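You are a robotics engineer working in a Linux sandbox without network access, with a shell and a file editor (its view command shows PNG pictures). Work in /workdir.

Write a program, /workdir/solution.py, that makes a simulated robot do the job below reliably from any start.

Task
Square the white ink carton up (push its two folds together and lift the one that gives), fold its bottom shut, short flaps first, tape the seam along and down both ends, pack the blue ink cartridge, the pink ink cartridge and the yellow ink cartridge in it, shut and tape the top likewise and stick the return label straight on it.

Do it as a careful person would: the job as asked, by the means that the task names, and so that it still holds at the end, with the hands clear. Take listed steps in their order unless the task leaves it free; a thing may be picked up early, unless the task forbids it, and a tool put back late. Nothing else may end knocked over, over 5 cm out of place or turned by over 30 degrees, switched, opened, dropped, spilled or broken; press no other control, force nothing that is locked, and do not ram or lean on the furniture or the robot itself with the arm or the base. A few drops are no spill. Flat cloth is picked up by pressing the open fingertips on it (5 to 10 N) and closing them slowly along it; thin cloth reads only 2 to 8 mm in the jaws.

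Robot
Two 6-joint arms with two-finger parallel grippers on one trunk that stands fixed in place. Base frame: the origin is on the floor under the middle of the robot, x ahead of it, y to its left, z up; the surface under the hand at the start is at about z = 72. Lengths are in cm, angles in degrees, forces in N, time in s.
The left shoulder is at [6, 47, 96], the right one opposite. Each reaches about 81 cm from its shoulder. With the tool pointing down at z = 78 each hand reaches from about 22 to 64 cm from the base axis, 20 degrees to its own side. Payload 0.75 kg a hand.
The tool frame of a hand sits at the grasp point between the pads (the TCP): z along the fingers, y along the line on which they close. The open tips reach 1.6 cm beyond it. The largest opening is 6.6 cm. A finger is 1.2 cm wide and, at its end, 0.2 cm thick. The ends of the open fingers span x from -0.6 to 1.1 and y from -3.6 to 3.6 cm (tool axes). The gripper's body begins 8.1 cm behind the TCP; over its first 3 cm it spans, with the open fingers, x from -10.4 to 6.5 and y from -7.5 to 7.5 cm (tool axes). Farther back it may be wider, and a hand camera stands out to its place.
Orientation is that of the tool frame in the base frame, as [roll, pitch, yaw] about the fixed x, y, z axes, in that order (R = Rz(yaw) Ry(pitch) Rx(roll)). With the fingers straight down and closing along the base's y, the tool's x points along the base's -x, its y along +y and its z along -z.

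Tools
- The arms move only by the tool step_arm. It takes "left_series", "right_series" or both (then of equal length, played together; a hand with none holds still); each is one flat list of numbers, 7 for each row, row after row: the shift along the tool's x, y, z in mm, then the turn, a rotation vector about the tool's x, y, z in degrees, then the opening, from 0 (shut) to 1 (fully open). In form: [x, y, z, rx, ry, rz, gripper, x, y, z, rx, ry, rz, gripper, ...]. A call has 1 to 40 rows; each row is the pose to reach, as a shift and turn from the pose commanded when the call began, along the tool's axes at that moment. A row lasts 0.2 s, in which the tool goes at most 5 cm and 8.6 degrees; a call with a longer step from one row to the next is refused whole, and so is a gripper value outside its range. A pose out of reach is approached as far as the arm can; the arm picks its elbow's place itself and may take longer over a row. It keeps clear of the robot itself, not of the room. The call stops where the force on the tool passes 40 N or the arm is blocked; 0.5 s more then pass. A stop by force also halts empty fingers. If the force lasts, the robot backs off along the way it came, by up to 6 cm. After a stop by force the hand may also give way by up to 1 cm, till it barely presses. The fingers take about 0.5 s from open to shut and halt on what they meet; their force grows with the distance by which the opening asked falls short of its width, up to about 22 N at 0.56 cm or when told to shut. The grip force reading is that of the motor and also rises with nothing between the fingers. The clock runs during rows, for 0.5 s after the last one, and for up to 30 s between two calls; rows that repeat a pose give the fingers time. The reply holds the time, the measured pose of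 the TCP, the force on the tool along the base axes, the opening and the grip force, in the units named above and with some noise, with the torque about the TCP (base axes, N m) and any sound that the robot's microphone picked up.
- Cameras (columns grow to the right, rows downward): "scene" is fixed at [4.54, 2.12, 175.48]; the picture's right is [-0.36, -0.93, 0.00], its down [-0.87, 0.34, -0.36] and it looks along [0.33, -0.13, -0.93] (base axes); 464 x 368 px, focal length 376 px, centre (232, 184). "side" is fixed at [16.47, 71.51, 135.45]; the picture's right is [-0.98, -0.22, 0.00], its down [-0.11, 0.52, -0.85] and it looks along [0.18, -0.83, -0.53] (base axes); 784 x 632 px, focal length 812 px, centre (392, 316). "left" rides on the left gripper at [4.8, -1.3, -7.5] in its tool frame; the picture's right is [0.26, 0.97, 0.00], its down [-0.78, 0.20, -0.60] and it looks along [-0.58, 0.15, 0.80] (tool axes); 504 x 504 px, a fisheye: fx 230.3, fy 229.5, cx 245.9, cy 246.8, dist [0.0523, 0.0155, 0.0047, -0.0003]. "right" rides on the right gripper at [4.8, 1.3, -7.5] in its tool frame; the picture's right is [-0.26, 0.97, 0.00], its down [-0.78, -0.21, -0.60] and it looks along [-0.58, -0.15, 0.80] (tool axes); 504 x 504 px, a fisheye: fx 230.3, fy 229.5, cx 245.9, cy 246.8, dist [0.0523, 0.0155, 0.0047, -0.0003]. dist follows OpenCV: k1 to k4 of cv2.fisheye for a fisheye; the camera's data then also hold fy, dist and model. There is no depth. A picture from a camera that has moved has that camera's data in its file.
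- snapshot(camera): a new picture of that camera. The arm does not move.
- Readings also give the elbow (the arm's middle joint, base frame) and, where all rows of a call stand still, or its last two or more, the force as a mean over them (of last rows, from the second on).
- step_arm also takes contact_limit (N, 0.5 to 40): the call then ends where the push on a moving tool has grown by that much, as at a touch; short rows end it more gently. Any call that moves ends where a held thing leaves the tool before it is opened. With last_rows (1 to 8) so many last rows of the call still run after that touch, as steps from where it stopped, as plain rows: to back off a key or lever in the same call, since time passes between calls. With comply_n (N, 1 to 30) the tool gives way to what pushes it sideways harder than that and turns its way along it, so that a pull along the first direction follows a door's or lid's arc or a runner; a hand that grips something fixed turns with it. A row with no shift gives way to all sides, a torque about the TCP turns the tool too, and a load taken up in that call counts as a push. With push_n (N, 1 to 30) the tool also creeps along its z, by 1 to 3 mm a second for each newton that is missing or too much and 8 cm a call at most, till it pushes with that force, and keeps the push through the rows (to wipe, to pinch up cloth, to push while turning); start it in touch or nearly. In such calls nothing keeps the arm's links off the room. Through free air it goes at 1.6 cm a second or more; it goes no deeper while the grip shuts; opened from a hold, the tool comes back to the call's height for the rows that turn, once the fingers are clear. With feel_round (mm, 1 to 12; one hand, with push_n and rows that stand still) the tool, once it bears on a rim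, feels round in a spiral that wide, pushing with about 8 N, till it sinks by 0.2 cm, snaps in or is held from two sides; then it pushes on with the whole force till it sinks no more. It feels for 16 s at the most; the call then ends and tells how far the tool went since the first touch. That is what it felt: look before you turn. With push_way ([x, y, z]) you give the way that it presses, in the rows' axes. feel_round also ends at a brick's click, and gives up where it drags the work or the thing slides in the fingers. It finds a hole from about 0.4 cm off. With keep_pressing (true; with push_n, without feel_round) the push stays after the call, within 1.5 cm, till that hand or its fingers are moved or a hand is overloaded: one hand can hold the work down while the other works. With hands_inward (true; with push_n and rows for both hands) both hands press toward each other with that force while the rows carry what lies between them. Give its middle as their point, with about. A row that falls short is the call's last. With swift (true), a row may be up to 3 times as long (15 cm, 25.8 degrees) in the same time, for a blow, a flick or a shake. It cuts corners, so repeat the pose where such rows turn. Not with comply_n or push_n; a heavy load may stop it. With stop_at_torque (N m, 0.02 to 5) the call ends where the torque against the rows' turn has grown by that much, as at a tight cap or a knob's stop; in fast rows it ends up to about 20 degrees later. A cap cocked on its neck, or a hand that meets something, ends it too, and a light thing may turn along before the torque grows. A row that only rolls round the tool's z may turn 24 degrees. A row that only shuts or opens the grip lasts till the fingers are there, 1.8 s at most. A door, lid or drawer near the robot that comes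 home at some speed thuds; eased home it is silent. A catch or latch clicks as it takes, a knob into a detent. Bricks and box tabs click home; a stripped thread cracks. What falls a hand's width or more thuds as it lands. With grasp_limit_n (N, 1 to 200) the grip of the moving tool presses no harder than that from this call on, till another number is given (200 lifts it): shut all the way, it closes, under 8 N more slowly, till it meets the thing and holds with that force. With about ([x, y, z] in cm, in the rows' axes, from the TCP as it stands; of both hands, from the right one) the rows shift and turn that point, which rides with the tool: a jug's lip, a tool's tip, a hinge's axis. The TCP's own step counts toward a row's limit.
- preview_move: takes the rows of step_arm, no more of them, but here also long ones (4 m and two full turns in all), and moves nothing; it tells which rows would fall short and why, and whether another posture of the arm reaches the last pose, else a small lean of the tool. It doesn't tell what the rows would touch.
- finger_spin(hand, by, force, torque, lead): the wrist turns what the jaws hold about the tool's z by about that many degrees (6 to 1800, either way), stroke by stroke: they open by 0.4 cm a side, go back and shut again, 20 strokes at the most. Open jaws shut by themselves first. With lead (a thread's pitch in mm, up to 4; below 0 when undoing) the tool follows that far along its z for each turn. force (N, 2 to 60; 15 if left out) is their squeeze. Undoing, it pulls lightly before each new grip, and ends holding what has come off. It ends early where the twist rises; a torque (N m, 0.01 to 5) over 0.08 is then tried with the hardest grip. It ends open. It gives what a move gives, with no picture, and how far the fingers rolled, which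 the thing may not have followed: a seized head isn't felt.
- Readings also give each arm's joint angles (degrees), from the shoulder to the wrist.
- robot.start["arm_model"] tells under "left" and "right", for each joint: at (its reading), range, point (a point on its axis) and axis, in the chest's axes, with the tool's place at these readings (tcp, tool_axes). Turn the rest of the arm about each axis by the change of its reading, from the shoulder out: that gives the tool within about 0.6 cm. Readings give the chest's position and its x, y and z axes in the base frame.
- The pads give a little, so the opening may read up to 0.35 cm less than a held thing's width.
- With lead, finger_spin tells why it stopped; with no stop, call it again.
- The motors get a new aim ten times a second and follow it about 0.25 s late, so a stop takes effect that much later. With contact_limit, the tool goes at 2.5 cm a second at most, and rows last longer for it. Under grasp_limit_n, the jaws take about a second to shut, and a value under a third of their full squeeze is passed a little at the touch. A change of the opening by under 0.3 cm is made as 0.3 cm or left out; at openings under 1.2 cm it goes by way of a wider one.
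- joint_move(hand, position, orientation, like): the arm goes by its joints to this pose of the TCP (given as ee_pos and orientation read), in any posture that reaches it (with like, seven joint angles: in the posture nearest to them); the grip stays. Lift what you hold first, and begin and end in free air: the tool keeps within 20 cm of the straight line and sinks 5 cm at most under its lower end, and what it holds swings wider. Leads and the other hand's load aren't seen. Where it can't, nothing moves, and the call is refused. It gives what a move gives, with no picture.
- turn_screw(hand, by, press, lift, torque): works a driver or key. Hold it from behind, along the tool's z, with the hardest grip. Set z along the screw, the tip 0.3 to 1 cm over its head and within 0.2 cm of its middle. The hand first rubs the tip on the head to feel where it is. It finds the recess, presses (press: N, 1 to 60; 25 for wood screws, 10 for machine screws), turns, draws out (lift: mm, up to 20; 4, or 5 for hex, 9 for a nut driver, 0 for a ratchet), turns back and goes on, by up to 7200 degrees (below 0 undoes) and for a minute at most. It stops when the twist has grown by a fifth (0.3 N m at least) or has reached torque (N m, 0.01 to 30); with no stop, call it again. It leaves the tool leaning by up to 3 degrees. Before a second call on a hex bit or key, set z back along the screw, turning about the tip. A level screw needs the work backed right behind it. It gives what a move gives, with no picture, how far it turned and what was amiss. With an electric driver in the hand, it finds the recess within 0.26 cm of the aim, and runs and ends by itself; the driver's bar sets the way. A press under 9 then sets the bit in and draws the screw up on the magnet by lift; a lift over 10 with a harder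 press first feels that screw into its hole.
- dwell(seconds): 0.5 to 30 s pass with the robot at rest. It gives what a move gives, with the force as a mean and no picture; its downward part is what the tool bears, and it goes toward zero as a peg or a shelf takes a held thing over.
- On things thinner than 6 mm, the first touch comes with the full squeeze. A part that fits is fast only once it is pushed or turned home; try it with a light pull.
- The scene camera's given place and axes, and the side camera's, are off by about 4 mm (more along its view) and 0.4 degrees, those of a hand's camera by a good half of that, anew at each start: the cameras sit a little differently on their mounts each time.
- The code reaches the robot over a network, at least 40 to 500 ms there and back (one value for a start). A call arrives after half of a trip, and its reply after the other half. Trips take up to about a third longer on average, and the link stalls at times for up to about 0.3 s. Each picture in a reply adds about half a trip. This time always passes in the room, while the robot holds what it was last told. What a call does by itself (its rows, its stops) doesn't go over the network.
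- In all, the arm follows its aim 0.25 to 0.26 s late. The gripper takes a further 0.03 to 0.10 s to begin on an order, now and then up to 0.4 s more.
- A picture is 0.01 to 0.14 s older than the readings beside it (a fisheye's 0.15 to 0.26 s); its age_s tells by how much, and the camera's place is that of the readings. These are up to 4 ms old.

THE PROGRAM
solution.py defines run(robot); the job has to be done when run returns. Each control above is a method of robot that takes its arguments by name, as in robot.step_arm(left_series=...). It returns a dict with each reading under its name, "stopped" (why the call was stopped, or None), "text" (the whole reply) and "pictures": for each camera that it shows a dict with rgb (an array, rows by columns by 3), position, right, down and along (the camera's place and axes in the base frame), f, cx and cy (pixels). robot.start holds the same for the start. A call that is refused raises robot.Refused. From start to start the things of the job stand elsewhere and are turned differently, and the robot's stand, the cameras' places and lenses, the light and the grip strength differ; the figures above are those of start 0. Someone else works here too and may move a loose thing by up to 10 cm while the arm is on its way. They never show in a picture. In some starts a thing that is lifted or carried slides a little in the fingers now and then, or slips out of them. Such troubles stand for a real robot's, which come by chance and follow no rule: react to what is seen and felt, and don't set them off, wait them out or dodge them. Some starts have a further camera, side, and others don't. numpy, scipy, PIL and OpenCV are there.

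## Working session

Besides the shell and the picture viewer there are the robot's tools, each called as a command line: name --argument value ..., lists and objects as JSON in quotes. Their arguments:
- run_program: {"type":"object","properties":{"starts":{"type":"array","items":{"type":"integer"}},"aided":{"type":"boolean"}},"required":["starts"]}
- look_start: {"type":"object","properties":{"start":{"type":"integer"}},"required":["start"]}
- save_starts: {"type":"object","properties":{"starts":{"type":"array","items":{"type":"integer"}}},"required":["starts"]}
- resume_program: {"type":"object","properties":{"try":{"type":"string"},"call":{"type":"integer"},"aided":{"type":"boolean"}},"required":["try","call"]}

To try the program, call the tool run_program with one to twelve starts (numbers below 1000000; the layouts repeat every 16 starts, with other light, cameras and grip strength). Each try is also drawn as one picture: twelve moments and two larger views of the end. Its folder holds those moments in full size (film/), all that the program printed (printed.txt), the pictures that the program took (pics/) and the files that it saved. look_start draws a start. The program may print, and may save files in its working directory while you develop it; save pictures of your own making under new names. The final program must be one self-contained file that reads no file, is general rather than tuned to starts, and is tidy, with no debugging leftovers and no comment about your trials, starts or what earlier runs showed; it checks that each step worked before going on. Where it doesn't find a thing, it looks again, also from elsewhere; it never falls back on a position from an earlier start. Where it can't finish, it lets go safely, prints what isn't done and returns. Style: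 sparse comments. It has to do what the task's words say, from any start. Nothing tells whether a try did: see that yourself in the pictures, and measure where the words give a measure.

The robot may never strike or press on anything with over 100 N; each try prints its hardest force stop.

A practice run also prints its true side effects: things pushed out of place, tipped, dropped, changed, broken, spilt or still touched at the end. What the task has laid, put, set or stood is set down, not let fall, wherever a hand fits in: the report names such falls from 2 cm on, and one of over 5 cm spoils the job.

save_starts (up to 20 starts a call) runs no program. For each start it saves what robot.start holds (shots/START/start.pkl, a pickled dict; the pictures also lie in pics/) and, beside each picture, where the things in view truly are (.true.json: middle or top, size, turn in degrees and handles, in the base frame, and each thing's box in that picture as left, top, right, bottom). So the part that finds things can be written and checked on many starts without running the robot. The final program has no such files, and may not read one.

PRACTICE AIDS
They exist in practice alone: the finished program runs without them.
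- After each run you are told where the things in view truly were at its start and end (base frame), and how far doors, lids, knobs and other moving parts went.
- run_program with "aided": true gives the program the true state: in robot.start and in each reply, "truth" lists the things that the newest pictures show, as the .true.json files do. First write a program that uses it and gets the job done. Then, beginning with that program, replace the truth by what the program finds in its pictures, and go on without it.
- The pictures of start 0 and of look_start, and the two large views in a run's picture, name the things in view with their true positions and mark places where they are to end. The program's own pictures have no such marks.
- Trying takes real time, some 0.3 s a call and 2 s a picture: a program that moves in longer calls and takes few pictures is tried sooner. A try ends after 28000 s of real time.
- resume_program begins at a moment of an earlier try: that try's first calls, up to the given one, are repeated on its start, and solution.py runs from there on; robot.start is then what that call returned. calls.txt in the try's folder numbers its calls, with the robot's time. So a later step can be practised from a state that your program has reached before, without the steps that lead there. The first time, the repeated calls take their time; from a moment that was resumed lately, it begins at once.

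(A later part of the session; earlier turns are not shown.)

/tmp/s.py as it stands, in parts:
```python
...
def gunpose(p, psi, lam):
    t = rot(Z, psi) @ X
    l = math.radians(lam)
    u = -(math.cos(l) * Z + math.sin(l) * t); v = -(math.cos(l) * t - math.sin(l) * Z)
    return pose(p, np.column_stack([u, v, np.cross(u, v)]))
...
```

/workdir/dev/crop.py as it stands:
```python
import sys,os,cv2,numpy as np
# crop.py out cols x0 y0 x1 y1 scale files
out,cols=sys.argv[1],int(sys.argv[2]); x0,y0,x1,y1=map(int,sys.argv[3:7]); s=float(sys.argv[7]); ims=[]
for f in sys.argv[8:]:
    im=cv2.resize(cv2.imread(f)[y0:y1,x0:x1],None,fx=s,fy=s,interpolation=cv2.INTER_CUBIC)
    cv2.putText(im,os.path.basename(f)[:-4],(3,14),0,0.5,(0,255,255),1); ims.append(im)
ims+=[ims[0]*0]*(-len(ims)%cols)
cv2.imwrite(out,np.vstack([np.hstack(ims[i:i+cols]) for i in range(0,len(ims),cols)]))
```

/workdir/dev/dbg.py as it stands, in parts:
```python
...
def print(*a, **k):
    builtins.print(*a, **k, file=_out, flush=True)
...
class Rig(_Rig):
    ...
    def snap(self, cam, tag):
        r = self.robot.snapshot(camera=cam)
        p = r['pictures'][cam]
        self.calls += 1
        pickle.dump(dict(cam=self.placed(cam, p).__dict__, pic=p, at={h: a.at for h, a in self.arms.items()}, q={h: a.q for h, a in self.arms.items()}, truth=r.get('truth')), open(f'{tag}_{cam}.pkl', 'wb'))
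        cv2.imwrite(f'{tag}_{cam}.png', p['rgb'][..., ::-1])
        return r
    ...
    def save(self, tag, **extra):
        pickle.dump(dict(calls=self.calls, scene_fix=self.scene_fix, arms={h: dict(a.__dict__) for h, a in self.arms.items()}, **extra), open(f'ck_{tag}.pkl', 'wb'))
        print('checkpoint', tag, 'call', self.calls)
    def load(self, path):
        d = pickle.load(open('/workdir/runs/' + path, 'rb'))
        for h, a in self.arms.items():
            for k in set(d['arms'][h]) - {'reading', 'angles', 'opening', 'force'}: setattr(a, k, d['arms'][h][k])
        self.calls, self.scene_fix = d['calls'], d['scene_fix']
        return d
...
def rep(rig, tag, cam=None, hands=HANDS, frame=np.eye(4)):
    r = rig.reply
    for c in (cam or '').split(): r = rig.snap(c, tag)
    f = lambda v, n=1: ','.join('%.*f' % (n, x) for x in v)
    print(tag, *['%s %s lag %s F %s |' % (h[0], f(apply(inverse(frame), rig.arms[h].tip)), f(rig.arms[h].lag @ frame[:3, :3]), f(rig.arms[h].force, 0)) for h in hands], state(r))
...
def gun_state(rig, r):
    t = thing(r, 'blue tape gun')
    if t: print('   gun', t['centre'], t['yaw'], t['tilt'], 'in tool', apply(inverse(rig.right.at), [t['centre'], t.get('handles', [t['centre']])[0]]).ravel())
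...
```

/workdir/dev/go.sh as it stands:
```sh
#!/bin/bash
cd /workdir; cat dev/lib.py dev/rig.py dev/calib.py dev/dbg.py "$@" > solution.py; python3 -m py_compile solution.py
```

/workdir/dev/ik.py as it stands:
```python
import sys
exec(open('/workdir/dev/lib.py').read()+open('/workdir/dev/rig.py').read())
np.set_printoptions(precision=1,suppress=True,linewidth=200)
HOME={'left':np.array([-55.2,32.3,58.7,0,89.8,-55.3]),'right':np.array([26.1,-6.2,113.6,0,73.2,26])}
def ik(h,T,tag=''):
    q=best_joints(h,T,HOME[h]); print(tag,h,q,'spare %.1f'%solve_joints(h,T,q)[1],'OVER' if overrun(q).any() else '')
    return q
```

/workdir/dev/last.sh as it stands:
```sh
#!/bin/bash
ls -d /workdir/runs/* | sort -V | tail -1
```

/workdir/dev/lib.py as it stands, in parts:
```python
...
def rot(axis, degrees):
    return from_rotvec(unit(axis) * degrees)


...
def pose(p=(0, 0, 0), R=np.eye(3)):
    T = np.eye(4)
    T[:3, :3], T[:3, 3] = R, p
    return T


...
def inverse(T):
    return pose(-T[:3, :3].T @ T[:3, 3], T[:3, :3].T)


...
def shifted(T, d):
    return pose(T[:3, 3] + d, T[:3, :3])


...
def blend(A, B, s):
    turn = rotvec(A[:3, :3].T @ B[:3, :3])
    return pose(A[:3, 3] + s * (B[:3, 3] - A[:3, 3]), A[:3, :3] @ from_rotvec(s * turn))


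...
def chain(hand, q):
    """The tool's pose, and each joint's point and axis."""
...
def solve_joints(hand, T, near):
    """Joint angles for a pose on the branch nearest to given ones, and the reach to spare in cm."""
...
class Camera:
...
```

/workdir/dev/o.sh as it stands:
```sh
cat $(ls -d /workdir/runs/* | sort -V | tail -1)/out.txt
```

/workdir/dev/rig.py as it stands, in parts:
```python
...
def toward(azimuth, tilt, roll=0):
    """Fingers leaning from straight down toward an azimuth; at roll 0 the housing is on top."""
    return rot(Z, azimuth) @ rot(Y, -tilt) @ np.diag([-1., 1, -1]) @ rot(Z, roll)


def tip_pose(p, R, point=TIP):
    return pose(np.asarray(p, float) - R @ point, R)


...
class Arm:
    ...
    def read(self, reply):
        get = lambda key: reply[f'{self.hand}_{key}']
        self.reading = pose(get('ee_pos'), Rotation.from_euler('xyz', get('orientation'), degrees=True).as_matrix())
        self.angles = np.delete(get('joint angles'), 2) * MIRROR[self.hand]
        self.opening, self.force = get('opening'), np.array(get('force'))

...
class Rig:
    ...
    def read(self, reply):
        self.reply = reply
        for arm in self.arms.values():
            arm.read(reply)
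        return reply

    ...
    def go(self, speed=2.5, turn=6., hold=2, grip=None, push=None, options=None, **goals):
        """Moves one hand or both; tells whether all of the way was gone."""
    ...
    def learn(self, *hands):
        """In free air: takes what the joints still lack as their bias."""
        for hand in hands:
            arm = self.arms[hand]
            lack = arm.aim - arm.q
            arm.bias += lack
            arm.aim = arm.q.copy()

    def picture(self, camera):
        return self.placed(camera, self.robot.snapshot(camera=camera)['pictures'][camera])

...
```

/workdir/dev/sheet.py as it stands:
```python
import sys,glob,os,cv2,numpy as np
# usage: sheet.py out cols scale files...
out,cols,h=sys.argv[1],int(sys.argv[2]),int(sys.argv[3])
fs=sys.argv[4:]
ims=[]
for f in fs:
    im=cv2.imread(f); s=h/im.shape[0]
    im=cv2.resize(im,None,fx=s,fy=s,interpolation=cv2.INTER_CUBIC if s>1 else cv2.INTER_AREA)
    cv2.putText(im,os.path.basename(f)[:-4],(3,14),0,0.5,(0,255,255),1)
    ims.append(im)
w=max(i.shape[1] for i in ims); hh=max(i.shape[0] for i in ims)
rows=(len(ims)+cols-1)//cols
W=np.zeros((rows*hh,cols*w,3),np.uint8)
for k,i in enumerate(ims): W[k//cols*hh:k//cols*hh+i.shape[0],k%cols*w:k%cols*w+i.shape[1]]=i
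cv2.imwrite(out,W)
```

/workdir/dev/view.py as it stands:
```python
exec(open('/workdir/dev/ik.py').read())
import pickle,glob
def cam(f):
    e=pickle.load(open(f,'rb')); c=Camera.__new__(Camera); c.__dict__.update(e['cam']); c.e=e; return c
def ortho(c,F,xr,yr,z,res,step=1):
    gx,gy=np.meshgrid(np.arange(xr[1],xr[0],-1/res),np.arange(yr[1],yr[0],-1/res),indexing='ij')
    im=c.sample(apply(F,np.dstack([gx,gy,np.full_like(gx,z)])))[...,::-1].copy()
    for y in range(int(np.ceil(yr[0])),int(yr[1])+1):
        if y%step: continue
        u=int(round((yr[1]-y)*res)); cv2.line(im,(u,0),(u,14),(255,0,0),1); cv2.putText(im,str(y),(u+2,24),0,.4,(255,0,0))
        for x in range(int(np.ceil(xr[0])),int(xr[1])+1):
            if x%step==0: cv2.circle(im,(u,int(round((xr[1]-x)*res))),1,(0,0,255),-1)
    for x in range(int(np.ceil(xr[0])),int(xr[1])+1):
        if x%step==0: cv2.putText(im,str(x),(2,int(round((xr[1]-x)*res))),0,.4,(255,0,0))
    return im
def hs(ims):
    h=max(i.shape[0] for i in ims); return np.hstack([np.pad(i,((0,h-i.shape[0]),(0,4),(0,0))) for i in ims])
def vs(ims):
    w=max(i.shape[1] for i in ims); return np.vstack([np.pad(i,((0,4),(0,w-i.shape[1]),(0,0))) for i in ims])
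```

resume_program --try "027_start0" --call 62 --aided true

```text
start 0: the program ran to its end; ended at 140 s after 12 calls; force stops 0; side effects: ink carton left top is still touched; ink gun is still touched; picture: runs/030_start0/film.png
truly, at the start (base frame, cm): white ink carton middle [37.8, 0.0, 72.2], turned -90.0 degrees; blue ink cartridge middle [24.3, -34.0, 74.6], turned 3.0 degrees; white ink carton inside top [33.3, 0.0, 79.8], turned -90.0 degrees; pink ink cartridge middle [45.3, -34.6, 74.6], turned -123.0 degrees; yellow ink cartridge middle [35.0, -33.7, 74.6], turned 21.0 degrees; return label middle [45.3, 25.5, 79.5], turned -90.0 degrees; white ink carton left wall middle [37.8, 3.5, 72.8], turned to 2.0 degrees (shut 90.0, open 0.0); white ink carton left bottom flap middle [29.3, 3.5, 72.8], turned to 0.0 degrees (shut 90.0, open 0.0); white ink carton front bottom flap middle [28.9, 0.0, 72.2], turned to 0.0 degrees (shut 90.0, open 0.0); white ink carton left top flap middle [46.3, 3.5, 72.8], turned to 0.0 degrees (shut 90.0, open 0.0); blue tape gun middle [41.2, -47.3, 74.9], turned -2.0 degrees; white ink carton front top flap middle [46.7, 0.0, 72.2], turned to 0.0 degrees (shut 90.0, open 0.0); white ink carton right bottom flap middle [29.3, -18.5, 72.4], turned to -0.0 degrees (shut 90.0, open 0.0); white ink carton back wall middle [37.8, -15.0, 73.1], turned to 178.0 degrees (shut 90.0, open 0.0); white ink carton back bottom flap middle [28.9, -15.0, 73.1], turned to 0.0 degrees (shut 90.0, open 0.0); label feeder middle [47.9, 25.5, 75.7], turned -90.0 degrees
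truly, at the end (base frame, cm): white ink carton middle [37.8, 0.0, 72.2], turned -90.0 degrees; blue ink cartridge middle [24.3, -34.0, 74.6], turned 3.0 degrees; white ink carton inside top [33.4, 0.0, 79.9], turned -90.0 degrees; pink ink cartridge middle [45.3, -34.6, 74.6], turned -123.0 degrees; yellow ink cartridge middle [35.0, -33.7, 74.6], turned 21.0 degrees; return label middle [45.3, 25.5, 79.5], turned -90.0 degrees; white ink carton left top flap middle [46.3, 3.5, 72.8], turned to 0.4 degrees (shut 90.0, open 0.0); blue tape gun middle [34.8, -5.2, 92.4], turned -54.0 degrees; white ink carton front top flap middle [46.7, 0.0, 72.2], turned to -0.0 degrees (shut 90.0, open 0.0); white ink carton left wall middle [37.8, 3.5, 72.8], turned to 2.0 degrees (shut 90.0, open 0.0); label feeder middle [47.9, 25.5, 75.7], turned -90.0 degrees; white ink carton left bottom flap middle [29.3, 3.5, 72.8], turned to 0.0 degrees (shut 90.0, open 0.0); white ink carton front bottom flap middle [29.0, 0.0, 72.2], turned to 0.0 degrees (shut 90.0, open 0.0); white ink carton back top flap middle [46.7, -15.0, 73.1], turned to 0.0 degrees (shut 90.0, open 0.0); white ink carton back wall middle [37.8, -15.0, 73.1], turned to 178.0 degrees (shut 90.0, open 0.0); white ink carton back bottom flap middle [28.9, -15.0, 73.1], turned to 0.0 degrees (shut 90.0, open 0.0)
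truly, parts that move: white ink carton left wall turns from 90 (shut) to 0 (open) degrees: 2 at the start, 2 to 2 on the way, 2 at the end; white ink carton left bottom flap turns from 90 (shut) to 0 (open) degrees: 0 at the start, 0 to 0 on the way, 0 at the end; white ink carton front bottom flap turns from 90 (shut) to 0 (open) degrees: 0 at the start, 0 to 0 on the way, 0 at the end; white ink carton left top flap turns from 90 (shut) to 0 (open) degrees: 0 at the start, 0 to 0.4 on the way, 0.4 at the end; white ink carton front top flap turns from 90 (shut) to 0 (open) degrees: 0 at the start, 0 to 0 on the way, -0 at the end; white ink carton right bottom flap turns from 90 (shut) to 0 (open) degrees: -0 at the start, -0 to -0 on the way, -0 at the end; white ink carton back wall turns from 90 (shut) to 0 (open) degrees: 178 at the start, 178 to 178 on the way, 178 at the end; white ink carton back bottom flap turns from 90 (shut) to 0 (open) degrees: 0 at the start, 0 to 0 on the way, 0 at the end
```

```bash
cd /workdir; dev/o.sh; d=$(dev/last.sh); python3 dev/crop.py v/a.png 4 170 110 330 260 2.5 $d/t?_scene.png
```

```text
t1 roller [ 40.61 -20.99  74.31] w [-0.93 -0.38  0.  ] lag [ 0.09 -0.01 -0.01] [ 0.5 -0.2  9.6] 2.19 [0.0, -0.26, -0.05]
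t2 roller [ 38.37 -16.67  73.46] w [-0.93 -0.37  0.03] lag [0.08 1.23 0.84] [ 0.6 -1.   4.7] 2.43 [-0.5, -0.36, -0.07]
   gun [39.2, -17.5, 89.4] -72.0 87 in tool [-3.84  2.54 -0.21  4.88 -0.9  -1.71]
t3 roller [ 37.59 -15.81  72.61] w [-0.93 -0.36  0.04] lag [0.87 0.38 1.69] [-0.8  0.  -1.2] 2.43 [-0.2, -0.14, -0.07]
t4 roller [ 35.66 -10.67  72.53] w [-0.93 -0.36  0.04] lag [0.54 0.79 1.77] [-0.2  0.4  1.8] 2.43 [-0.52, -0.27, -0.1]
   gun [34.9, -6.9, 88.0] -71.0 87 in tool [-3.85  2.49 -0.12  4.87 -0.92 -1.69]
t5 roller [ 35.74 -11.59  72.36] w [-0.92 -0.39  0.04] lag [0.46 1.72 1.94] [-0.4 -0.6  2.4] 2.4 [0.24, 0.03, 0.07]
t6 roller [34.33 -7.35 72.11] w [-0.93 -0.37  0.04] lag [-0.    2.11  2.19] [ 0.1 -4.8  3.1] 2.4 [0.7, 0.07, -0.01]
   gun [38.1, -15.8, 84.4] 120.0 85 in tool [-3.97  0.98 -0.32  5.44  0.82 -1.54]
t7 roller [33.93 -4.57 77.05] w [-0.93 -0.37  0.01] lag [0.03 0.26 0.25] [ 0.2 -1.3 -4.6] 2.19 [0.15, -0.01, -0.12]
   gun [34.8, -5.2, 92.4] -54.0 94 in tool [-4.07  1.62  0.31  4.96 -0.11 -1.96]
```

View /workdir/v/a.png

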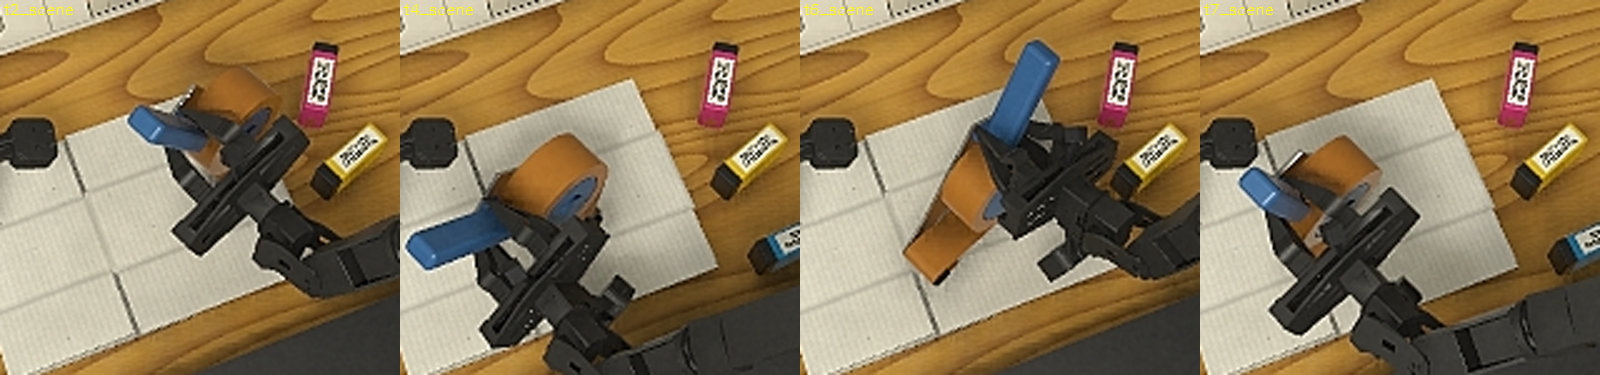

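```bash
cd /workdir; cat > dev/e16.py <<'E'
def run(robot):
    rig = Rig(robot)
    rig.load('027_start0/ck_lo.pkl')
    GT = pose([-18.5, -3.3, 2.35], rot(Y, 10) @ np.diag([-1., 1, -1]))
    rig.right.point = GT[:3, 3]
    psi = 180
    t = rot(Z, psi) @ X
    P = lambda s, z, lam: gunpose(np.array([38.5, 3.5, 74.0 + z]) + t * s, psi, lam) @ inverse(GT)
    def R(t, c='scene'):
        G = rig.right.at @ GT
        print(t, 'roller', G[:3, 3], 'w', G[:3, 2], 'lag', (rig.right.goal @ GT - G)[:3, 3], rig.right.force, rig.right.opening, rig.reply['right_ft_torque'], rig.right.q)
        for k in c.split(): r = rig.snap(k, t)
        if c: gun_state(rig, r)
    RL = toward(0, 0, 0)
    rig.go(right=shifted(rig.right.goal, 6 * Z), left=tip_pose([49, 10, 82], RL))
    q = solve_joints('right', P(0, 6, 8), np.array([50, 10, 120, -250, -70, 100.]))[0]
    q1 = solve_joints('right', P(0, 6, 8), rig.right.aim)[0]
    print(q, q1)
    rig.go(right=P(0, 6, 8), left=tip_pose([49, 10, 74], RL))
    R('t0', 'scene')
    rig.go(right=P(0, 1, 8), speed=1); rig.learn('right')
    rig.go(right=P(0, 0, 8), left=tip_pose([49, 10, 72.7], RL), speed=.5)
    rig.go(right=P(0, 0, 8), left=tip_pose([49, 10, 72.7], RL), push={'left': -12 * Z, 'right': -8 * Z}, hold=4)
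    R('t1', '')
    rig.go(right=P(4, 0, 8), speed=.4)
    R('t2', 'scene')
    rig.go(right=P(9, 0, 8), speed=.4)
    R('t3', 'scene')
    rig.go(right=P(11, 3, 8), push={'right': 0 * Z})
    R('t7', 'scene right')
E
dev/go.sh dev/e16.py; cat > /tmp/s3.py <<'E'
__name__='x'
exec(open('/tmp/s.py').read())
GT = pose([-18.5, -3.3, 2.35], rot(Y, 10) @ np.diag([-1., 1, -1]))
q=np.array([  50.25 ,  12.68 , 137. ,  -142.26,   54.71,  -33.15])
A=chain('right',q)[0]; A[2,3]+=6
B=gunpose([38.5,3.5,80],180,8)@inverse(GT); C=gunpose([27.5,3.5,77],180,8)@inverse(GT)
for T in [blend(A,B,s) for s in np.linspace(0,1,8)]+[blend(B,C,s) for s in np.linspace(0,1,4)]:
    q=solve_joints('right',T,q)[0]; print(q)
E
python3 /tmp/s3.py
```

```text
[  50.2    1.7  134.7 -134.8   44.8  -44.6]
[  49.1    3.3  132.9 -148.8   39.4  -35.4]
[  47.7    5.6  129.9 -165.9   35.5  -23. ]
[  46.3    8.9  125.6 -185.3   33.7   -8.2]
[  45.1   13.1  119.9 -204.9   34.3    7.3]
[  44.3   18.1  112.6 -222.9   37.    21.7]
[  44.    23.9  103.6 -238.1   41.3   34.2]
[  44.1   30.7   92.5 -250.8   46.9   45.2]
[  44.1   30.7   92.5 -250.8   46.9   45.2]
[  47.5   27.9   99.9 -243.7   46.2   37.9]
[  51.4   25.7  106.4 -236.2   45.8   30.6]
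[  55.6   24.   112.1 -228.3   45.8   23.6]
```

```bash
cd /workdir; python3 - <<'E'
s=open('dev/e16.py').read()
s=s.replace("np.array([50, 10, 120, -250, -70, 100.]))[0]","np.array([44, 30, 92, -70, -47, -135.]))[0]")
s=s.replace("rig.go(right=P(0, 6, 8), left=tip_pose([49, 10, 74], RL))","rig.go(right=q, left=tip_pose([49, 10, 74], RL))")
open('dev/e16.py','w').write(s)
E
dev/go.sh dev/e16.py
```

```text
(no output)
```

resume_program --try "027_start0" --call 62 --aided true

```text
start 0: the program ran to its end; ended at 138 s after 13 calls; force stops 0; side effects: ink gun is still touched; picture: runs/031_start0/film.png
truly, at the start (base frame, cm): white ink carton middle [37.8, 0.0, 72.2], turned -90.0 degrees; blue ink cartridge middle [24.3, -34.0, 74.6], turned 3.0 degrees; white ink carton inside top [33.3, 0.0, 79.8], turned -90.0 degrees; pink ink cartridge middle [45.3, -34.6, 74.6], turned -123.0 degrees; yellow ink cartridge middle [35.0, -33.7, 74.6], turned 21.0 degrees; return label middle [45.3, 25.5, 79.5], turned -90.0 degrees; white ink carton left wall middle [37.8, 3.5, 72.8], turned to 2.0 degrees (shut 90.0, open 0.0); white ink carton left bottom flap middle [29.3, 3.5, 72.8], turned to 0.0 degrees (shut 90.0, open 0.0); white ink carton front bottom flap middle [28.9, 0.0, 72.2], turned to 0.0 degrees (shut 90.0, open 0.0); white ink carton left top flap middle [46.3, 3.5, 72.8], turned to 0.0 degrees (shut 90.0, open 0.0); blue tape gun middle [41.2, -47.3, 74.9], turned -2.0 degrees; white ink carton front top flap middle [46.7, 0.0, 72.2], turned to 0.0 degrees (shut 90.0, open 0.0); white ink carton right bottom flap middle [29.3, -18.5, 72.4], turned to -0.0 degrees (shut 90.0, open 0.0); white ink carton back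 wall middle [37.8, -15.0, 73.1], turned to 178.0 degrees (shut 90.0, open 0.0); white ink carton back bottom flap middle [28.9, -15.0, 73.1], turned to 0.0 degrees (shut 90.0, open 0.0); label feeder middle [47.9, 25.5, 75.7], turned -90.0 degrees
truly, at the end (base frame, cm): white ink carton middle [37.8, 0.0, 72.2], turned -90.0 degrees; blue ink cartridge middle [24.3, -34.0, 74.6], turned 3.0 degrees; white ink carton inside top [33.3, 0.0, 79.9], turned -90.0 degrees; pink ink cartridge middle [45.3, -34.6, 74.6], turned -123.0 degrees; yellow ink cartridge middle [35.0, -33.7, 74.6], turned 21.0 degrees; return label middle [45.3, 25.5, 79.5], turned -90.0 degrees; blue tape gun middle [30.5, 3.1, 89.9], turned -26.0 degrees; white ink carton left top flap middle [46.3, 3.5, 72.8], turned to 0.3 degrees (shut 90.0, open 0.0); white ink carton front top flap middle [46.7, 0.0, 72.2], turned to 0.0 degrees (shut 90.0, open 0.0); white ink carton left wall middle [37.8, 3.5, 72.8], turned to 2.0 degrees (shut 90.0, open 0.0); label feeder middle [47.9, 25.5, 75.7], turned -90.0 degrees; white ink carton left bottom flap middle [29.3, 3.5, 72.8], turned to 0.4 degrees (shut 90.0, open 0.0); white ink carton front bottom flap middle [28.9, 0.0, 72.2], turned to -0.0 degrees (shut 90.0, open 0.0); white ink carton back top flap middle [46.7, -15.0, 73.1], turned to 0.0 degrees (shut 90.0, open 0.0); white ink carton back bottom flap middle [28.9, -15.0, 73.1], turned to 0.0 degrees (shut 90.0, open 0.0); white ink carton back wall middle [37.8, -15.0, 73.1], turned to 178.0 degrees (shut 90.0, open 0.0)
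truly, parts that move: white ink carton left wall turns from 90 (shut) to 0 (open) degrees: 2 at the start, 2 to 2 on the way, 2 at the end; white ink carton left bottom flap turns from 90 (shut) to 0 (open) degrees: 0 at the start, 0 to 0.4 on the way, 0.4 at the end; white ink carton front bottom flap turns from 90 (shut) to 0 (open) degrees: 0 at the start, 0 to 0 on the way, -0 at the end; white ink carton left top flap turns from 90 (shut) to 0 (open) degrees: 0 at the start, 0 to 0.4 on the way, 0.3 at the end; white ink carton front top flap turns from 90 (shut) to 0 (open) degrees: 0 at the start, 0 to 0 on the way, 0 at the end; white ink carton right bottom flap turns from 90 (shut) to 0 (open) degrees: -0 at the start, -0 to -0 on the way, -0 at the end; white ink carton back wall turns from 90 (shut) to 0 (open) degrees: 178 at the start, 178 to 178 on the way, 178 at the end; white ink carton back bottom flap turns from 90 (shut) to 0 (open) degrees: 0 at the start, 0 to 0 on the way, 0 at the end
```

```bash
cd /workdir; dev/o.sh; d=$(dev/last.sh); python3 dev/crop.py v/a.png 4 120 130 280 300 2.5 $d/t?_scene.png
```

```text
[  44.15   30.72   92.45  -70.76  -46.94 -134.77] [  44.15   30.72   92.45 -250.76   46.94   45.23]
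t0 roller [38.61  3.16 79.63] w [ 0.   -1.    0.01] lag [-0.11  0.34  0.37] [ 0.5 -0.4 -5. ] 2.19 [0.02, 0.09, 0.05] [  44.05   30.78   92.6   -71.46  -46.69 -134.95]
   gun [41.5, 3.6, 94.5] -9.0 88 in tool [-4.38  1.74  0.11  4.84 -0.01 -1.52]
t1 roller [38.18  4.06 74.43] w [ 0.02 -1.   -0.  ] lag [ 0.32 -0.56 -0.43] [-7.5 -1.3 11.8] 2.24 [0.17, -0.38, -0.02] [  44.95   37.28   93.4   -64.66  -50.09 -145.35]
t2 roller [35.3   3.26 73.92] w [-0.02 -1.    0.  ] lag [-0.8   0.24  0.08] [0.9 0.3 9.7] 2.27 [0.03, -0.25, -0.07] [  47.35   33.98  101.    -57.36  -48.99 -151.15]
   gun [38.5, 3.4, 89.1] -9.0 88 in tool [-4.13  2.03 -0.05  4.98 -0.37 -1.56]
t3 roller [30.2   3.22 73.94] w [-0.01 -1.    0.01] lag [-0.7   0.28  0.06] [ 0.7  0.7 11.6] 2.27 [0.12, -0.34, -0.04] [  52.75   29.78  109.4   -48.96  -48.59 -158.55]
   gun [33.3, 3.4, 89.1] -8.0 88 in tool [-4.17  1.99 -0.08  4.96 -0.38 -1.59]
t7 roller [27.16  2.41 75.09] w [-0.02 -1.    0.04] lag [0.34 1.09 1.91] [ 1.   0.1 -5.1] 2.19 [0.14, 0.18, 0.1] [  55.35   25.58  112.6   -48.06  -44.99 -155.65]
   gun [30.5, 3.1, 89.9] -26.0 87 in tool [-4.3   1.57 -0.01  4.99 -0.05 -1.66]
```

View /workdir/v/a.png

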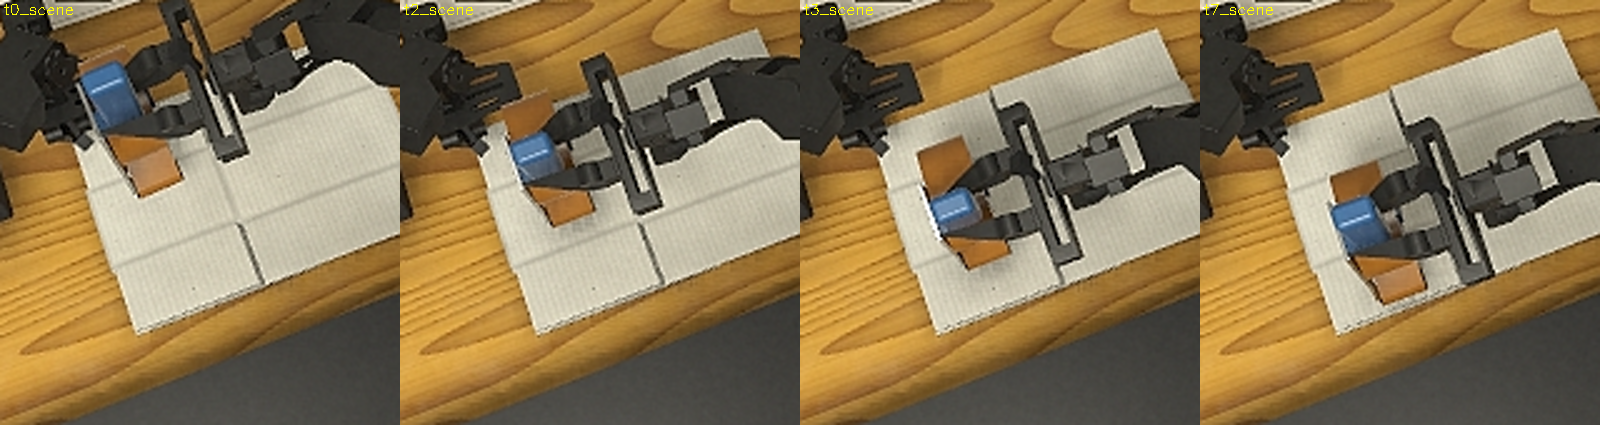

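```bash
cd /workdir; tail -3 runs/031_start0/calls.txt | cut -c1-200; cat > dev/e17.py <<'E'
def run(robot):
    rig = Rig(robot)
    rig.go(right=shifted(rig.right.goal, [0, -2, 5]))
    print(rig.right.force)
    rig.snap('scene', 'a')
    rig.go(right=shifted(rig.right.goal, [4, -12, 5]))
    print(rig.right.force)
    rig.snap('scene', 'b')
E
sed -i 's/    rig = Rig(robot)/    rig = Rig(robot); rig.right.grip = rig.left.grip = 0/' dev/e17.py; dev/go.sh dev/e17.py
```

```text
73 137.4 s step_arm
74 137.7 s snapshot
75 138.1 s snapshot
```

resume_program --try "031_start0" --call 73

```text
start 0: the program ran to its end; ended at 143 s after 4 calls; force stops 0; side effects: ink gun is still touched; picture: runs/032_start0/film.png
truly, at the start (base frame, cm): white ink carton middle [37.8, 0.0, 72.2], turned -90.0 degrees; blue ink cartridge middle [24.3, -34.0, 74.6], turned 3.0 degrees; white ink carton inside top [33.3, 0.0, 79.8], turned -90.0 degrees; pink ink cartridge middle [45.3, -34.6, 74.6], turned -123.0 degrees; yellow ink cartridge middle [35.0, -33.7, 74.6], turned 21.0 degrees; return label middle [45.3, 25.5, 79.5], turned -90.0 degrees; white ink carton left wall middle [37.8, 3.5, 72.8], turned to 2.0 degrees (shut 90.0, open 0.0); white ink carton left bottom flap middle [29.3, 3.5, 72.8], turned to 0.0 degrees (shut 90.0, open 0.0); white ink carton front bottom flap middle [28.9, 0.0, 72.2], turned to 0.0 degrees (shut 90.0, open 0.0); white ink carton left top flap middle [46.3, 3.5, 72.8], turned to 0.0 degrees (shut 90.0, open 0.0); blue tape gun middle [41.2, -47.3, 74.9], turned -2.0 degrees; white ink carton front top flap middle [46.7, 0.0, 72.2], turned to 0.0 degrees (shut 90.0, open 0.0); white ink carton right bottom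 flap middle [29.3, -18.5, 72.4], turned to -0.0 degrees (shut 90.0, open 0.0); white ink carton back wall middle [37.8, -15.0, 73.1], turned to 178.0 degrees (shut 90.0, open 0.0); white ink carton back bottom flap middle [28.9, -15.0, 73.1], turned to 0.0 degrees (shut 90.0, open 0.0); label feeder middle [47.9, 25.5, 75.7], turned -90.0 degrees
truly, at the end (base frame, cm): white ink carton middle [37.8, 0.0, 72.2], turned -90.0 degrees; blue ink cartridge middle [24.3, -34.0, 74.6], turned 3.0 degrees; white ink carton inside top [33.3, 0.0, 79.9], turned -90.0 degrees; pink ink cartridge middle [45.3, -34.6, 74.6], turned -123.0 degrees; yellow ink cartridge middle [35.0, -33.7, 74.6], turned 21.0 degrees; return label middle [45.3, 25.5, 79.5], turned -90.0 degrees; blue tape gun middle [34.3, -10.9, 100.5], turned -18.0 degrees; white ink carton left top flap middle [46.3, 3.5, 72.8], turned to 0.3 degrees (shut 90.0, open 0.0); white ink carton front top flap middle [46.7, 0.0, 72.2], turned to 0.0 degrees (shut 90.0, open 0.0); white ink carton left wall middle [37.8, 3.5, 72.8], turned to 2.0 degrees (shut 90.0, open 0.0); label feeder middle [47.9, 25.5, 75.7], turned -90.0 degrees; white ink carton left bottom flap middle [29.3, 3.5, 72.8], turned to 0.4 degrees (shut 90.0, open 0.0); white ink carton front bottom flap middle [28.9, 0.0, 72.2], turned to -0.0 degrees (shut 90.0, open 0.0); white ink carton back top flap middle [46.7, -15.0, 73.1], turned to 0.0 degrees (shut 90.0, open 0.0); white ink carton back wall middle [37.8, -15.0, 73.1], turned to 178.0 degrees (shut 90.0, open 0.0); carton leaflet middle [73.7, -7.5, 85.3], turned -90.0 degrees
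truly, parts that move: white ink carton left wall turns from 90 (shut) to 0 (open) degrees: 2 at the start, 2 to 2 on the way, 2 at the end; white ink carton left bottom flap turns from 90 (shut) to 0 (open) degrees: 0 at the start, 0 to 0.4 on the way, 0.4 at the end; white ink carton front bottom flap turns from 90 (shut) to 0 (open) degrees: 0 at the start, 0 to 0 on the way, -0 at the end; white ink carton left top flap turns from 90 (shut) to 0 (open) degrees: 0 at the start, 0 to 0.4 on the way, 0.3 at the end; white ink carton front top flap turns from 90 (shut) to 0 (open) degrees: 0 at the start, 0 to 0 on the way, 0 at the end; white ink carton right bottom flap turns from 90 (shut) to 0 (open) degrees: -0 at the start, -0 to -0 on the way, -0 at the end; white ink carton back wall turns from 90 (shut) to 0 (open) degrees: 178 at the start, 178 to 178 on the way, 178 at the end; white ink carton back bottom flap turns from 90 (shut) to 0 (open) degrees: 0 at the start, 0 to 0 on the way, 0 at the end
```

```bash
cd /workdir; dev/o.sh; d=$(dev/last.sh); python3 dev/crop.py v/a.png 4 120 130 280 300 2.5 $d/?_scene.png
```

```text
[-0.4  1.  -5. ]
[-1.4  0.9 -5.1]
```

View /workdir/v/a.png

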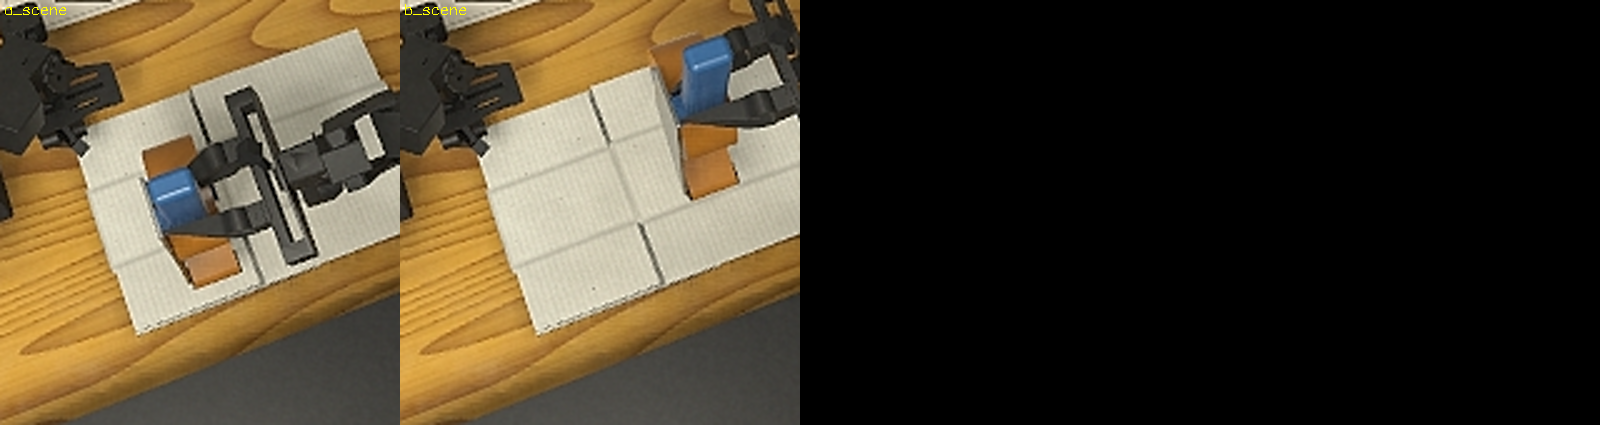

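```bash
cd /workdir; cat > dev/e13.py <<'E'
def run(robot):
    rig = Rig(robot)
    rig.load('023_start11/ck_a60.pkl')
    C = pose([47.8, 0, 72])
    PL = lambda y, z, t=28: C @ tip_pose([-2.3, y, z], toward(-90, t, -90))
    PR = lambda y, z, t=31: C @ tip_pose([-2.4, y, z], toward(90, t, 90))
    def R(t, c=None):
        rep(rig, t, c, frame=C)
    arc = lambda a, r=15: PR(-10 - r * math.cos(math.radians(a)), .2 + r * math.sin(math.radians(a)))
    rig.go(left=PL(12.3, .1, 42), turn=3)
    R('tilt', 'scene')
    for a, r in ((70, 13.5), (80, 13.5), (88, 13.5)):
        ok = rig.go(right=arc(a, r), speed=.8)
        R('a%d' % a, 'scene')
        if not ok: break
    rig.save('a90')
    R('a3', 'side')
    for a in (75, 60, 50, 40, 30, 20):
        rig.go(right=arc(a, 14), speed=.8)
        R('b%d' % a, 'scene')
    rig.go(right=arc(20, 18), speed=.8)
    R('free', 'scene')
    rig.read(robot.dwell(seconds=10))
    R('free10', 'side')
E
dev/go.sh dev/e13.py
```

```text
(no output)
```

resume_program --try "023_start11" --call 59 --aided true

```text
start 11: the program ran to its end; ended at 141 s after 25 calls; force stops 0; side effects: ink carton left is still touched; ink label feed is still touched; ink label is still touched; picture: runs/033_start11/film.png
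truly, at the start (base frame, cm): blue ink cartridge middle [34.3, -34.0, 74.6], turned 3.0 degrees; white ink carton inside top [43.3, 0.0, 79.8], turned -90.0 degrees; pink ink cartridge middle [56.4, -33.7, 74.6], turned -82.0 degrees; yellow ink cartridge middle [47.7, -34.0, 74.6], turned 2.0 degrees; return label middle [55.3, 25.5, 79.5], turned -90.0 degrees; white ink carton left bottom flap middle [39.3, 3.5, 72.8], turned to 0.0 degrees (shut 90.0, open 0.0); white ink carton front bottom flap middle [38.9, 0.0, 72.2], turned to 0.0 degrees (shut 90.0, open 0.0); white ink carton left wall middle [47.8, 3.5, 72.8], turned to 2.0 degrees (shut 90.0, open 0.0); white ink carton right bottom flap middle [39.3, -18.5, 72.4], turned to -0.0 degrees (shut 90.0, open 0.0); white ink carton back bottom flap middle [38.9, -15.0, 73.1], turned to 0.0 degrees (shut 90.0, open 0.0); white ink carton left top flap middle [56.3, 3.5, 72.8], turned to 0.0 degrees (shut 90.0, open 0.0); white ink carton right wall middle [47.8, -18.5, 72.4], turned to 2.0 degrees (shut 90.0, open 0.0); white ink carton back wall middle [47.8, -15.0, 73.1], turned to 178.0 degrees (shut 90.0, open 0.0); white ink carton front top flap middle [56.7, 0.0, 72.2], turned to 0.0 degrees (shut 90.0, open 0.0); blue tape gun middle [51.2, -47.3, 74.9], turned -2.0 degrees; label feeder middle [57.9, 25.5, 75.7], turned -90.0 degrees
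truly, at the end (base frame, cm): white ink carton middle [49.7, 1.3, 72.2], turned -90.0 degrees; blue ink cartridge middle [34.3, -34.0, 74.6], turned 3.0 degrees; white ink carton inside top [45.2, 1.3, 79.9], turned -90.0 degrees; pink ink cartridge middle [56.4, -33.7, 74.6], turned -82.0 degrees; yellow ink cartridge middle [48.2, -34.0, 74.6], turned -1.0 degrees; return label middle [55.3, 25.5, 79.5], turned -90.0 degrees; white ink carton left wall middle [49.7, 6.3, 76.9], turned to 35.2 degrees (shut 90.0, open 0.0); white ink carton left bottom flap middle [41.2, 6.3, 76.9], turned to -0.0 degrees (shut 90.0, open 0.0); white ink carton right wall middle [49.6, -16.0, 76.5], turned to 35.2 degrees (shut 90.0, open 0.0); white ink carton right bottom flap middle [41.2, -15.9, 76.5], turned to -0.0 degrees (shut 90.0, open 0.0); white ink carton front bottom flap middle [40.8, 1.3, 72.2], turned to 0.2 degrees (shut 90.0, open 0.0); white ink carton left top flap middle [58.2, 6.3, 76.9], turned to -0.0 degrees (shut 90.0, open 0.0); white ink carton back wall middle [49.7, -11.0, 81.2], turned to 144.8 degrees (shut 90.0, open 0.0); white ink carton back bottom flap middle [40.8, -11.0, 81.2], turned to -0.0 degrees (shut 90.0, open 0.0); white ink carton right top flap middle [58.1, -16.0, 76.5], turned to -0.0 degrees (shut 90.0, open 0.0); label feeder middle [57.9, 25.5, 75.7], turned -90.0 degrees
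truly, parts that move: white ink carton left bottom flap turns from 90 (shut) to 0 (open) degrees: 0 at the start, 0 to 0 on the way, -0 at the end; white ink carton front bottom flap turns from 90 (shut) to 0 (open) degrees: 0 at the start, 0 to 0.2 on the way, 0.2 at the end; white ink carton left wall turns from 90 (shut) to 0 (open) degrees: 2 at the start, 2 to 87.6 on the way, 35.2 at the end; white ink carton right bottom flap turns from 90 (shut) to 0 (open) degrees: -0 at the start, -0 to -0 on the way, -0 at the end; white ink carton back bottom flap turns from 90 (shut) to 0 (open) degrees: 0 at the start, 0 to 0 on the way, -0 at the end; white ink carton left top flap turns from 90 (shut) to 0 (open) degrees: 0 at the start, 0 to 0 on the way, -0 at the end; white ink carton right wall turns from 90 (shut) to 0 (open) degrees: 2 at the start, 2 to 87.6 on the way, 35.2 at the end; white ink carton back wall turns from 90 (shut) to 0 (open) degrees: 178 at the start, 92.4 to 178 on the way, 144.8 at the end
```

```bash
cd /workdir; dev/o.sh; d=$(dev/last.sh); python3 dev/sheet.py v/a.png 2 500 $d/a3_side.png $d/free10_side.png
```

```text
  !! near left label feeder -0.9
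tilt l -2.4,12.3,0.3 lag 0.1,-0.0,-0.2 F -6,2,5 | r -2.3,-17.2,12.6 lag -0.3,0.2,-0.3 F 0,-3,1 |  C=[49.5, 1.2, 72.3]/-90/1 LW=63
a70 l -2.4,12.4,0.4 lag 0.1,-0.1,-0.3 F -7,2,5 | r -2.3,-14.8,12.8 lag -0.1,0.2,0.1 F -1,-2,1 |  C=[49.5, 1.3, 72.4]/-90/1 LW=73
a80 l -2.3,12.4,0.4 lag -0.0,-0.1,-0.3 F -6,1,4 | r -2.2,-12.5,13.3 lag -0.2,0.1,0.2 F 2,-1,0 |  C=[49.5, 1.2, 72.5]/-90/2 LW=81
a88 l -2.3,12.4,0.4 lag -0.0,-0.1,-0.3 F -5,2,3 | r -2.3,-10.7,13.5 lag -0.1,0.2,0.1 F -2,-3,0 |  C=[49.4, 1.2, 72.8]/-91/2 LW=88
checkpoint a90 call 68
a3 l -2.3,12.4,0.4 lag -0.0,-0.1,-0.3 F -5,2,3 | r -2.3,-10.7,13.5 lag -0.1,0.2,0.1 F -2,-3,0 |  C=[49.4, 1.2, 72.8]/-91/2 LW=88
b75 l -2.2,12.4,0.5 lag -0.1,-0.1,-0.4 F -5,1,4 | r -2.5,-13.7,13.5 lag 0.1,0.1,0.2 F -1,-2,-1 |  C=[49.4, 1.2, 73.0]/-91/3 LW=73
b60 l -2.2,12.4,0.5 lag -0.1,-0.1,-0.4 F -4,-0,3 | r -2.5,-16.8,12.1 lag 0.1,-0.2,0.2 F 1,-0,-1 |  C=[49.5, 1.3, 73.0]/-90/3 LW=60
b50 l -2.2,12.4,0.5 lag -0.1,-0.1,-0.4 F -4,2,3 | r -2.3,-18.8,10.7 lag -0.1,-0.2,0.3 F 3,2,-2 |  C=[49.6, 1.2, 72.3]/-90/1 LW=54
b40 l -2.2,12.4,0.5 lag -0.1,-0.1,-0.4 F -3,1,4 | r -2.6,-20.6,9.0 lag 0.2,-0.1,0.2 F -1,-1,-1 |  C=[49.6, 1.2, 72.2]/-90/0 LW=45
b30 l -2.2,12.3,0.5 lag -0.1,-0.0,-0.4 F -3,2,4 | r -2.4,-22.0,7.1 lag -0.0,-0.1,0.1 F 0,-0,-0 |  C=[49.6, 1.3, 72.2]/-90/0 LW=37
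b20 l -2.2,12.3,0.5 lag -0.1,-0.0,-0.4 F -3,0,3 | r -2.5,-23.1,4.9 lag 0.1,-0.1,0.1 F 1,0,-1 |  C=[49.7, 1.3, 72.2]/-90/0 LW=35
free l -2.2,12.3,0.5 lag -0.1,-0.0,-0.4 F -3,-1,3 | r -2.6,-26.8,6.1 lag 0.2,-0.1,0.3 F 1,0,-1 |  C=[49.7, 1.3, 72.2]/-90/0 LW=35
free10 l -2.2,12.3,0.5 lag -0.1,-0.0,-0.4 F -2,-1,3 | r -2.5,-26.8,6.1 lag 0.1,-0.1,0.2 F 1,0,-1 |  C=[49.7, 1.3, 72.2]/-90/0 LW=35
```

View /workdir/v/a.png

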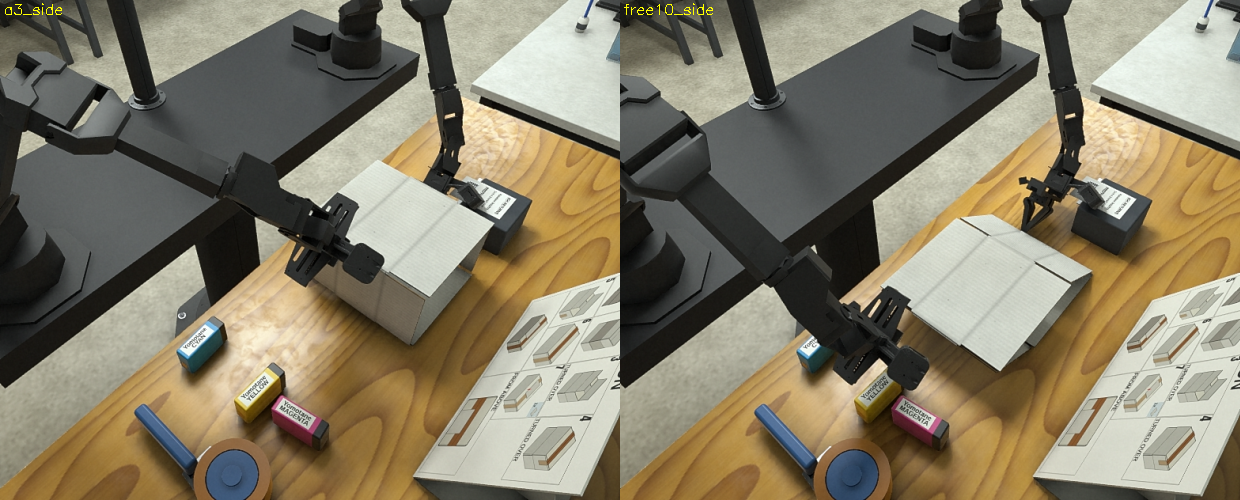

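```bash
cd /workdir; cat > /tmp/a.py <<'E'
exec(open('/workdir/dev/view.py').read())
import json
ims=[]
for s in range(16):
    st=pickle.load(open(f'/workdir/shots/{s}/start.pkl','rb'))
    c=Camera(st['pictures']['scene'])
    im=ortho(c,np.eye(4),(12,80),(-62,42),72,3.7,10)
    cv2.putText(im,str(s),(5,245),0,.6,(0,255,255),2)
    ims.append(im)
    L={}
    for f in glob.glob(f'/workdir/shots/{s}/pics/*.true.json'):
        d=json.load(open(f))
        for t in (d if isinstance(d,list) else d.get('things',d)): L[t['name']]=t
    print(s,[(n[:7],L[n]['centre'][:2],L[n]['yaw']) for n in ('white ink carton','label feeder','blue tape gun','carton leaflet') if n in L], L.get('carton leaflet',{}).get('size'))
cv2.imwrite('/workdir/v/a.png',vs([hs(ims[i:i+4]) for i in range(0,16,4)]))
E
python3 /tmp/a.py
```

```text
0 [('white i', [37.8, 0.0], -90.0), ('label f', [47.9, 25.5], -90.0), ('blue ta', [41.2, -47.3], -2.0)] None
1 [] None
2 [('white i', [42.8, 0.0], -90.0), ('label f', [52.9, 25.5], -90.0), ('blue ta', [46.2, -47.3], -2.0)] None
3 [('white i', [47.5, 3.5], -103.0), ('label f', [52.9, 25.5], -90.0), ('blue ta', [46.2, -47.3], -2.0)] None
4 [('white i', [37.8, 0.0], -90.0), ('label f', [47.9, 25.5], -90.0), ('blue ta', [41.2, -47.3], -2.0)] None
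5 [('label f', [47.9, 25.5], -90.0)] None
6 [('blue ta', [41.2, -47.3], -2.0)] None
7 [] None
8 [('white i', [49.0, 1.9], -111.0), ('blue ta', [50.2, -51.5], 11.0)] None
9 [('white i', [46.0, 0.5], -110.0), ('label f', [61.3, 28.0], -58.0), ('blue ta', [62.7, -45.0], -3.0)] None
10 [] None
11 [('label f', [57.9, 25.5], -90.0), ('blue ta', [51.2, -47.3], -2.0)] None
12 [('white i', [37.8, 0.0], -90.0), ('label f', [47.9, 25.5], -90.0), ('blue ta', [41.2, -47.3], -2.0)] None
13 [('white i', [37.8, 0.0], -90.0), ('blue ta', [41.2, -47.3], -2.0)] None
14 [('label f', [47.9, 25.5], -90.0), ('blue ta', [41.2, -47.3], -2.0)] None
15 [('label f', [51.9, 28.5], -56.0), ('blue ta', [55.4, -47.8], 0.0)] None
```

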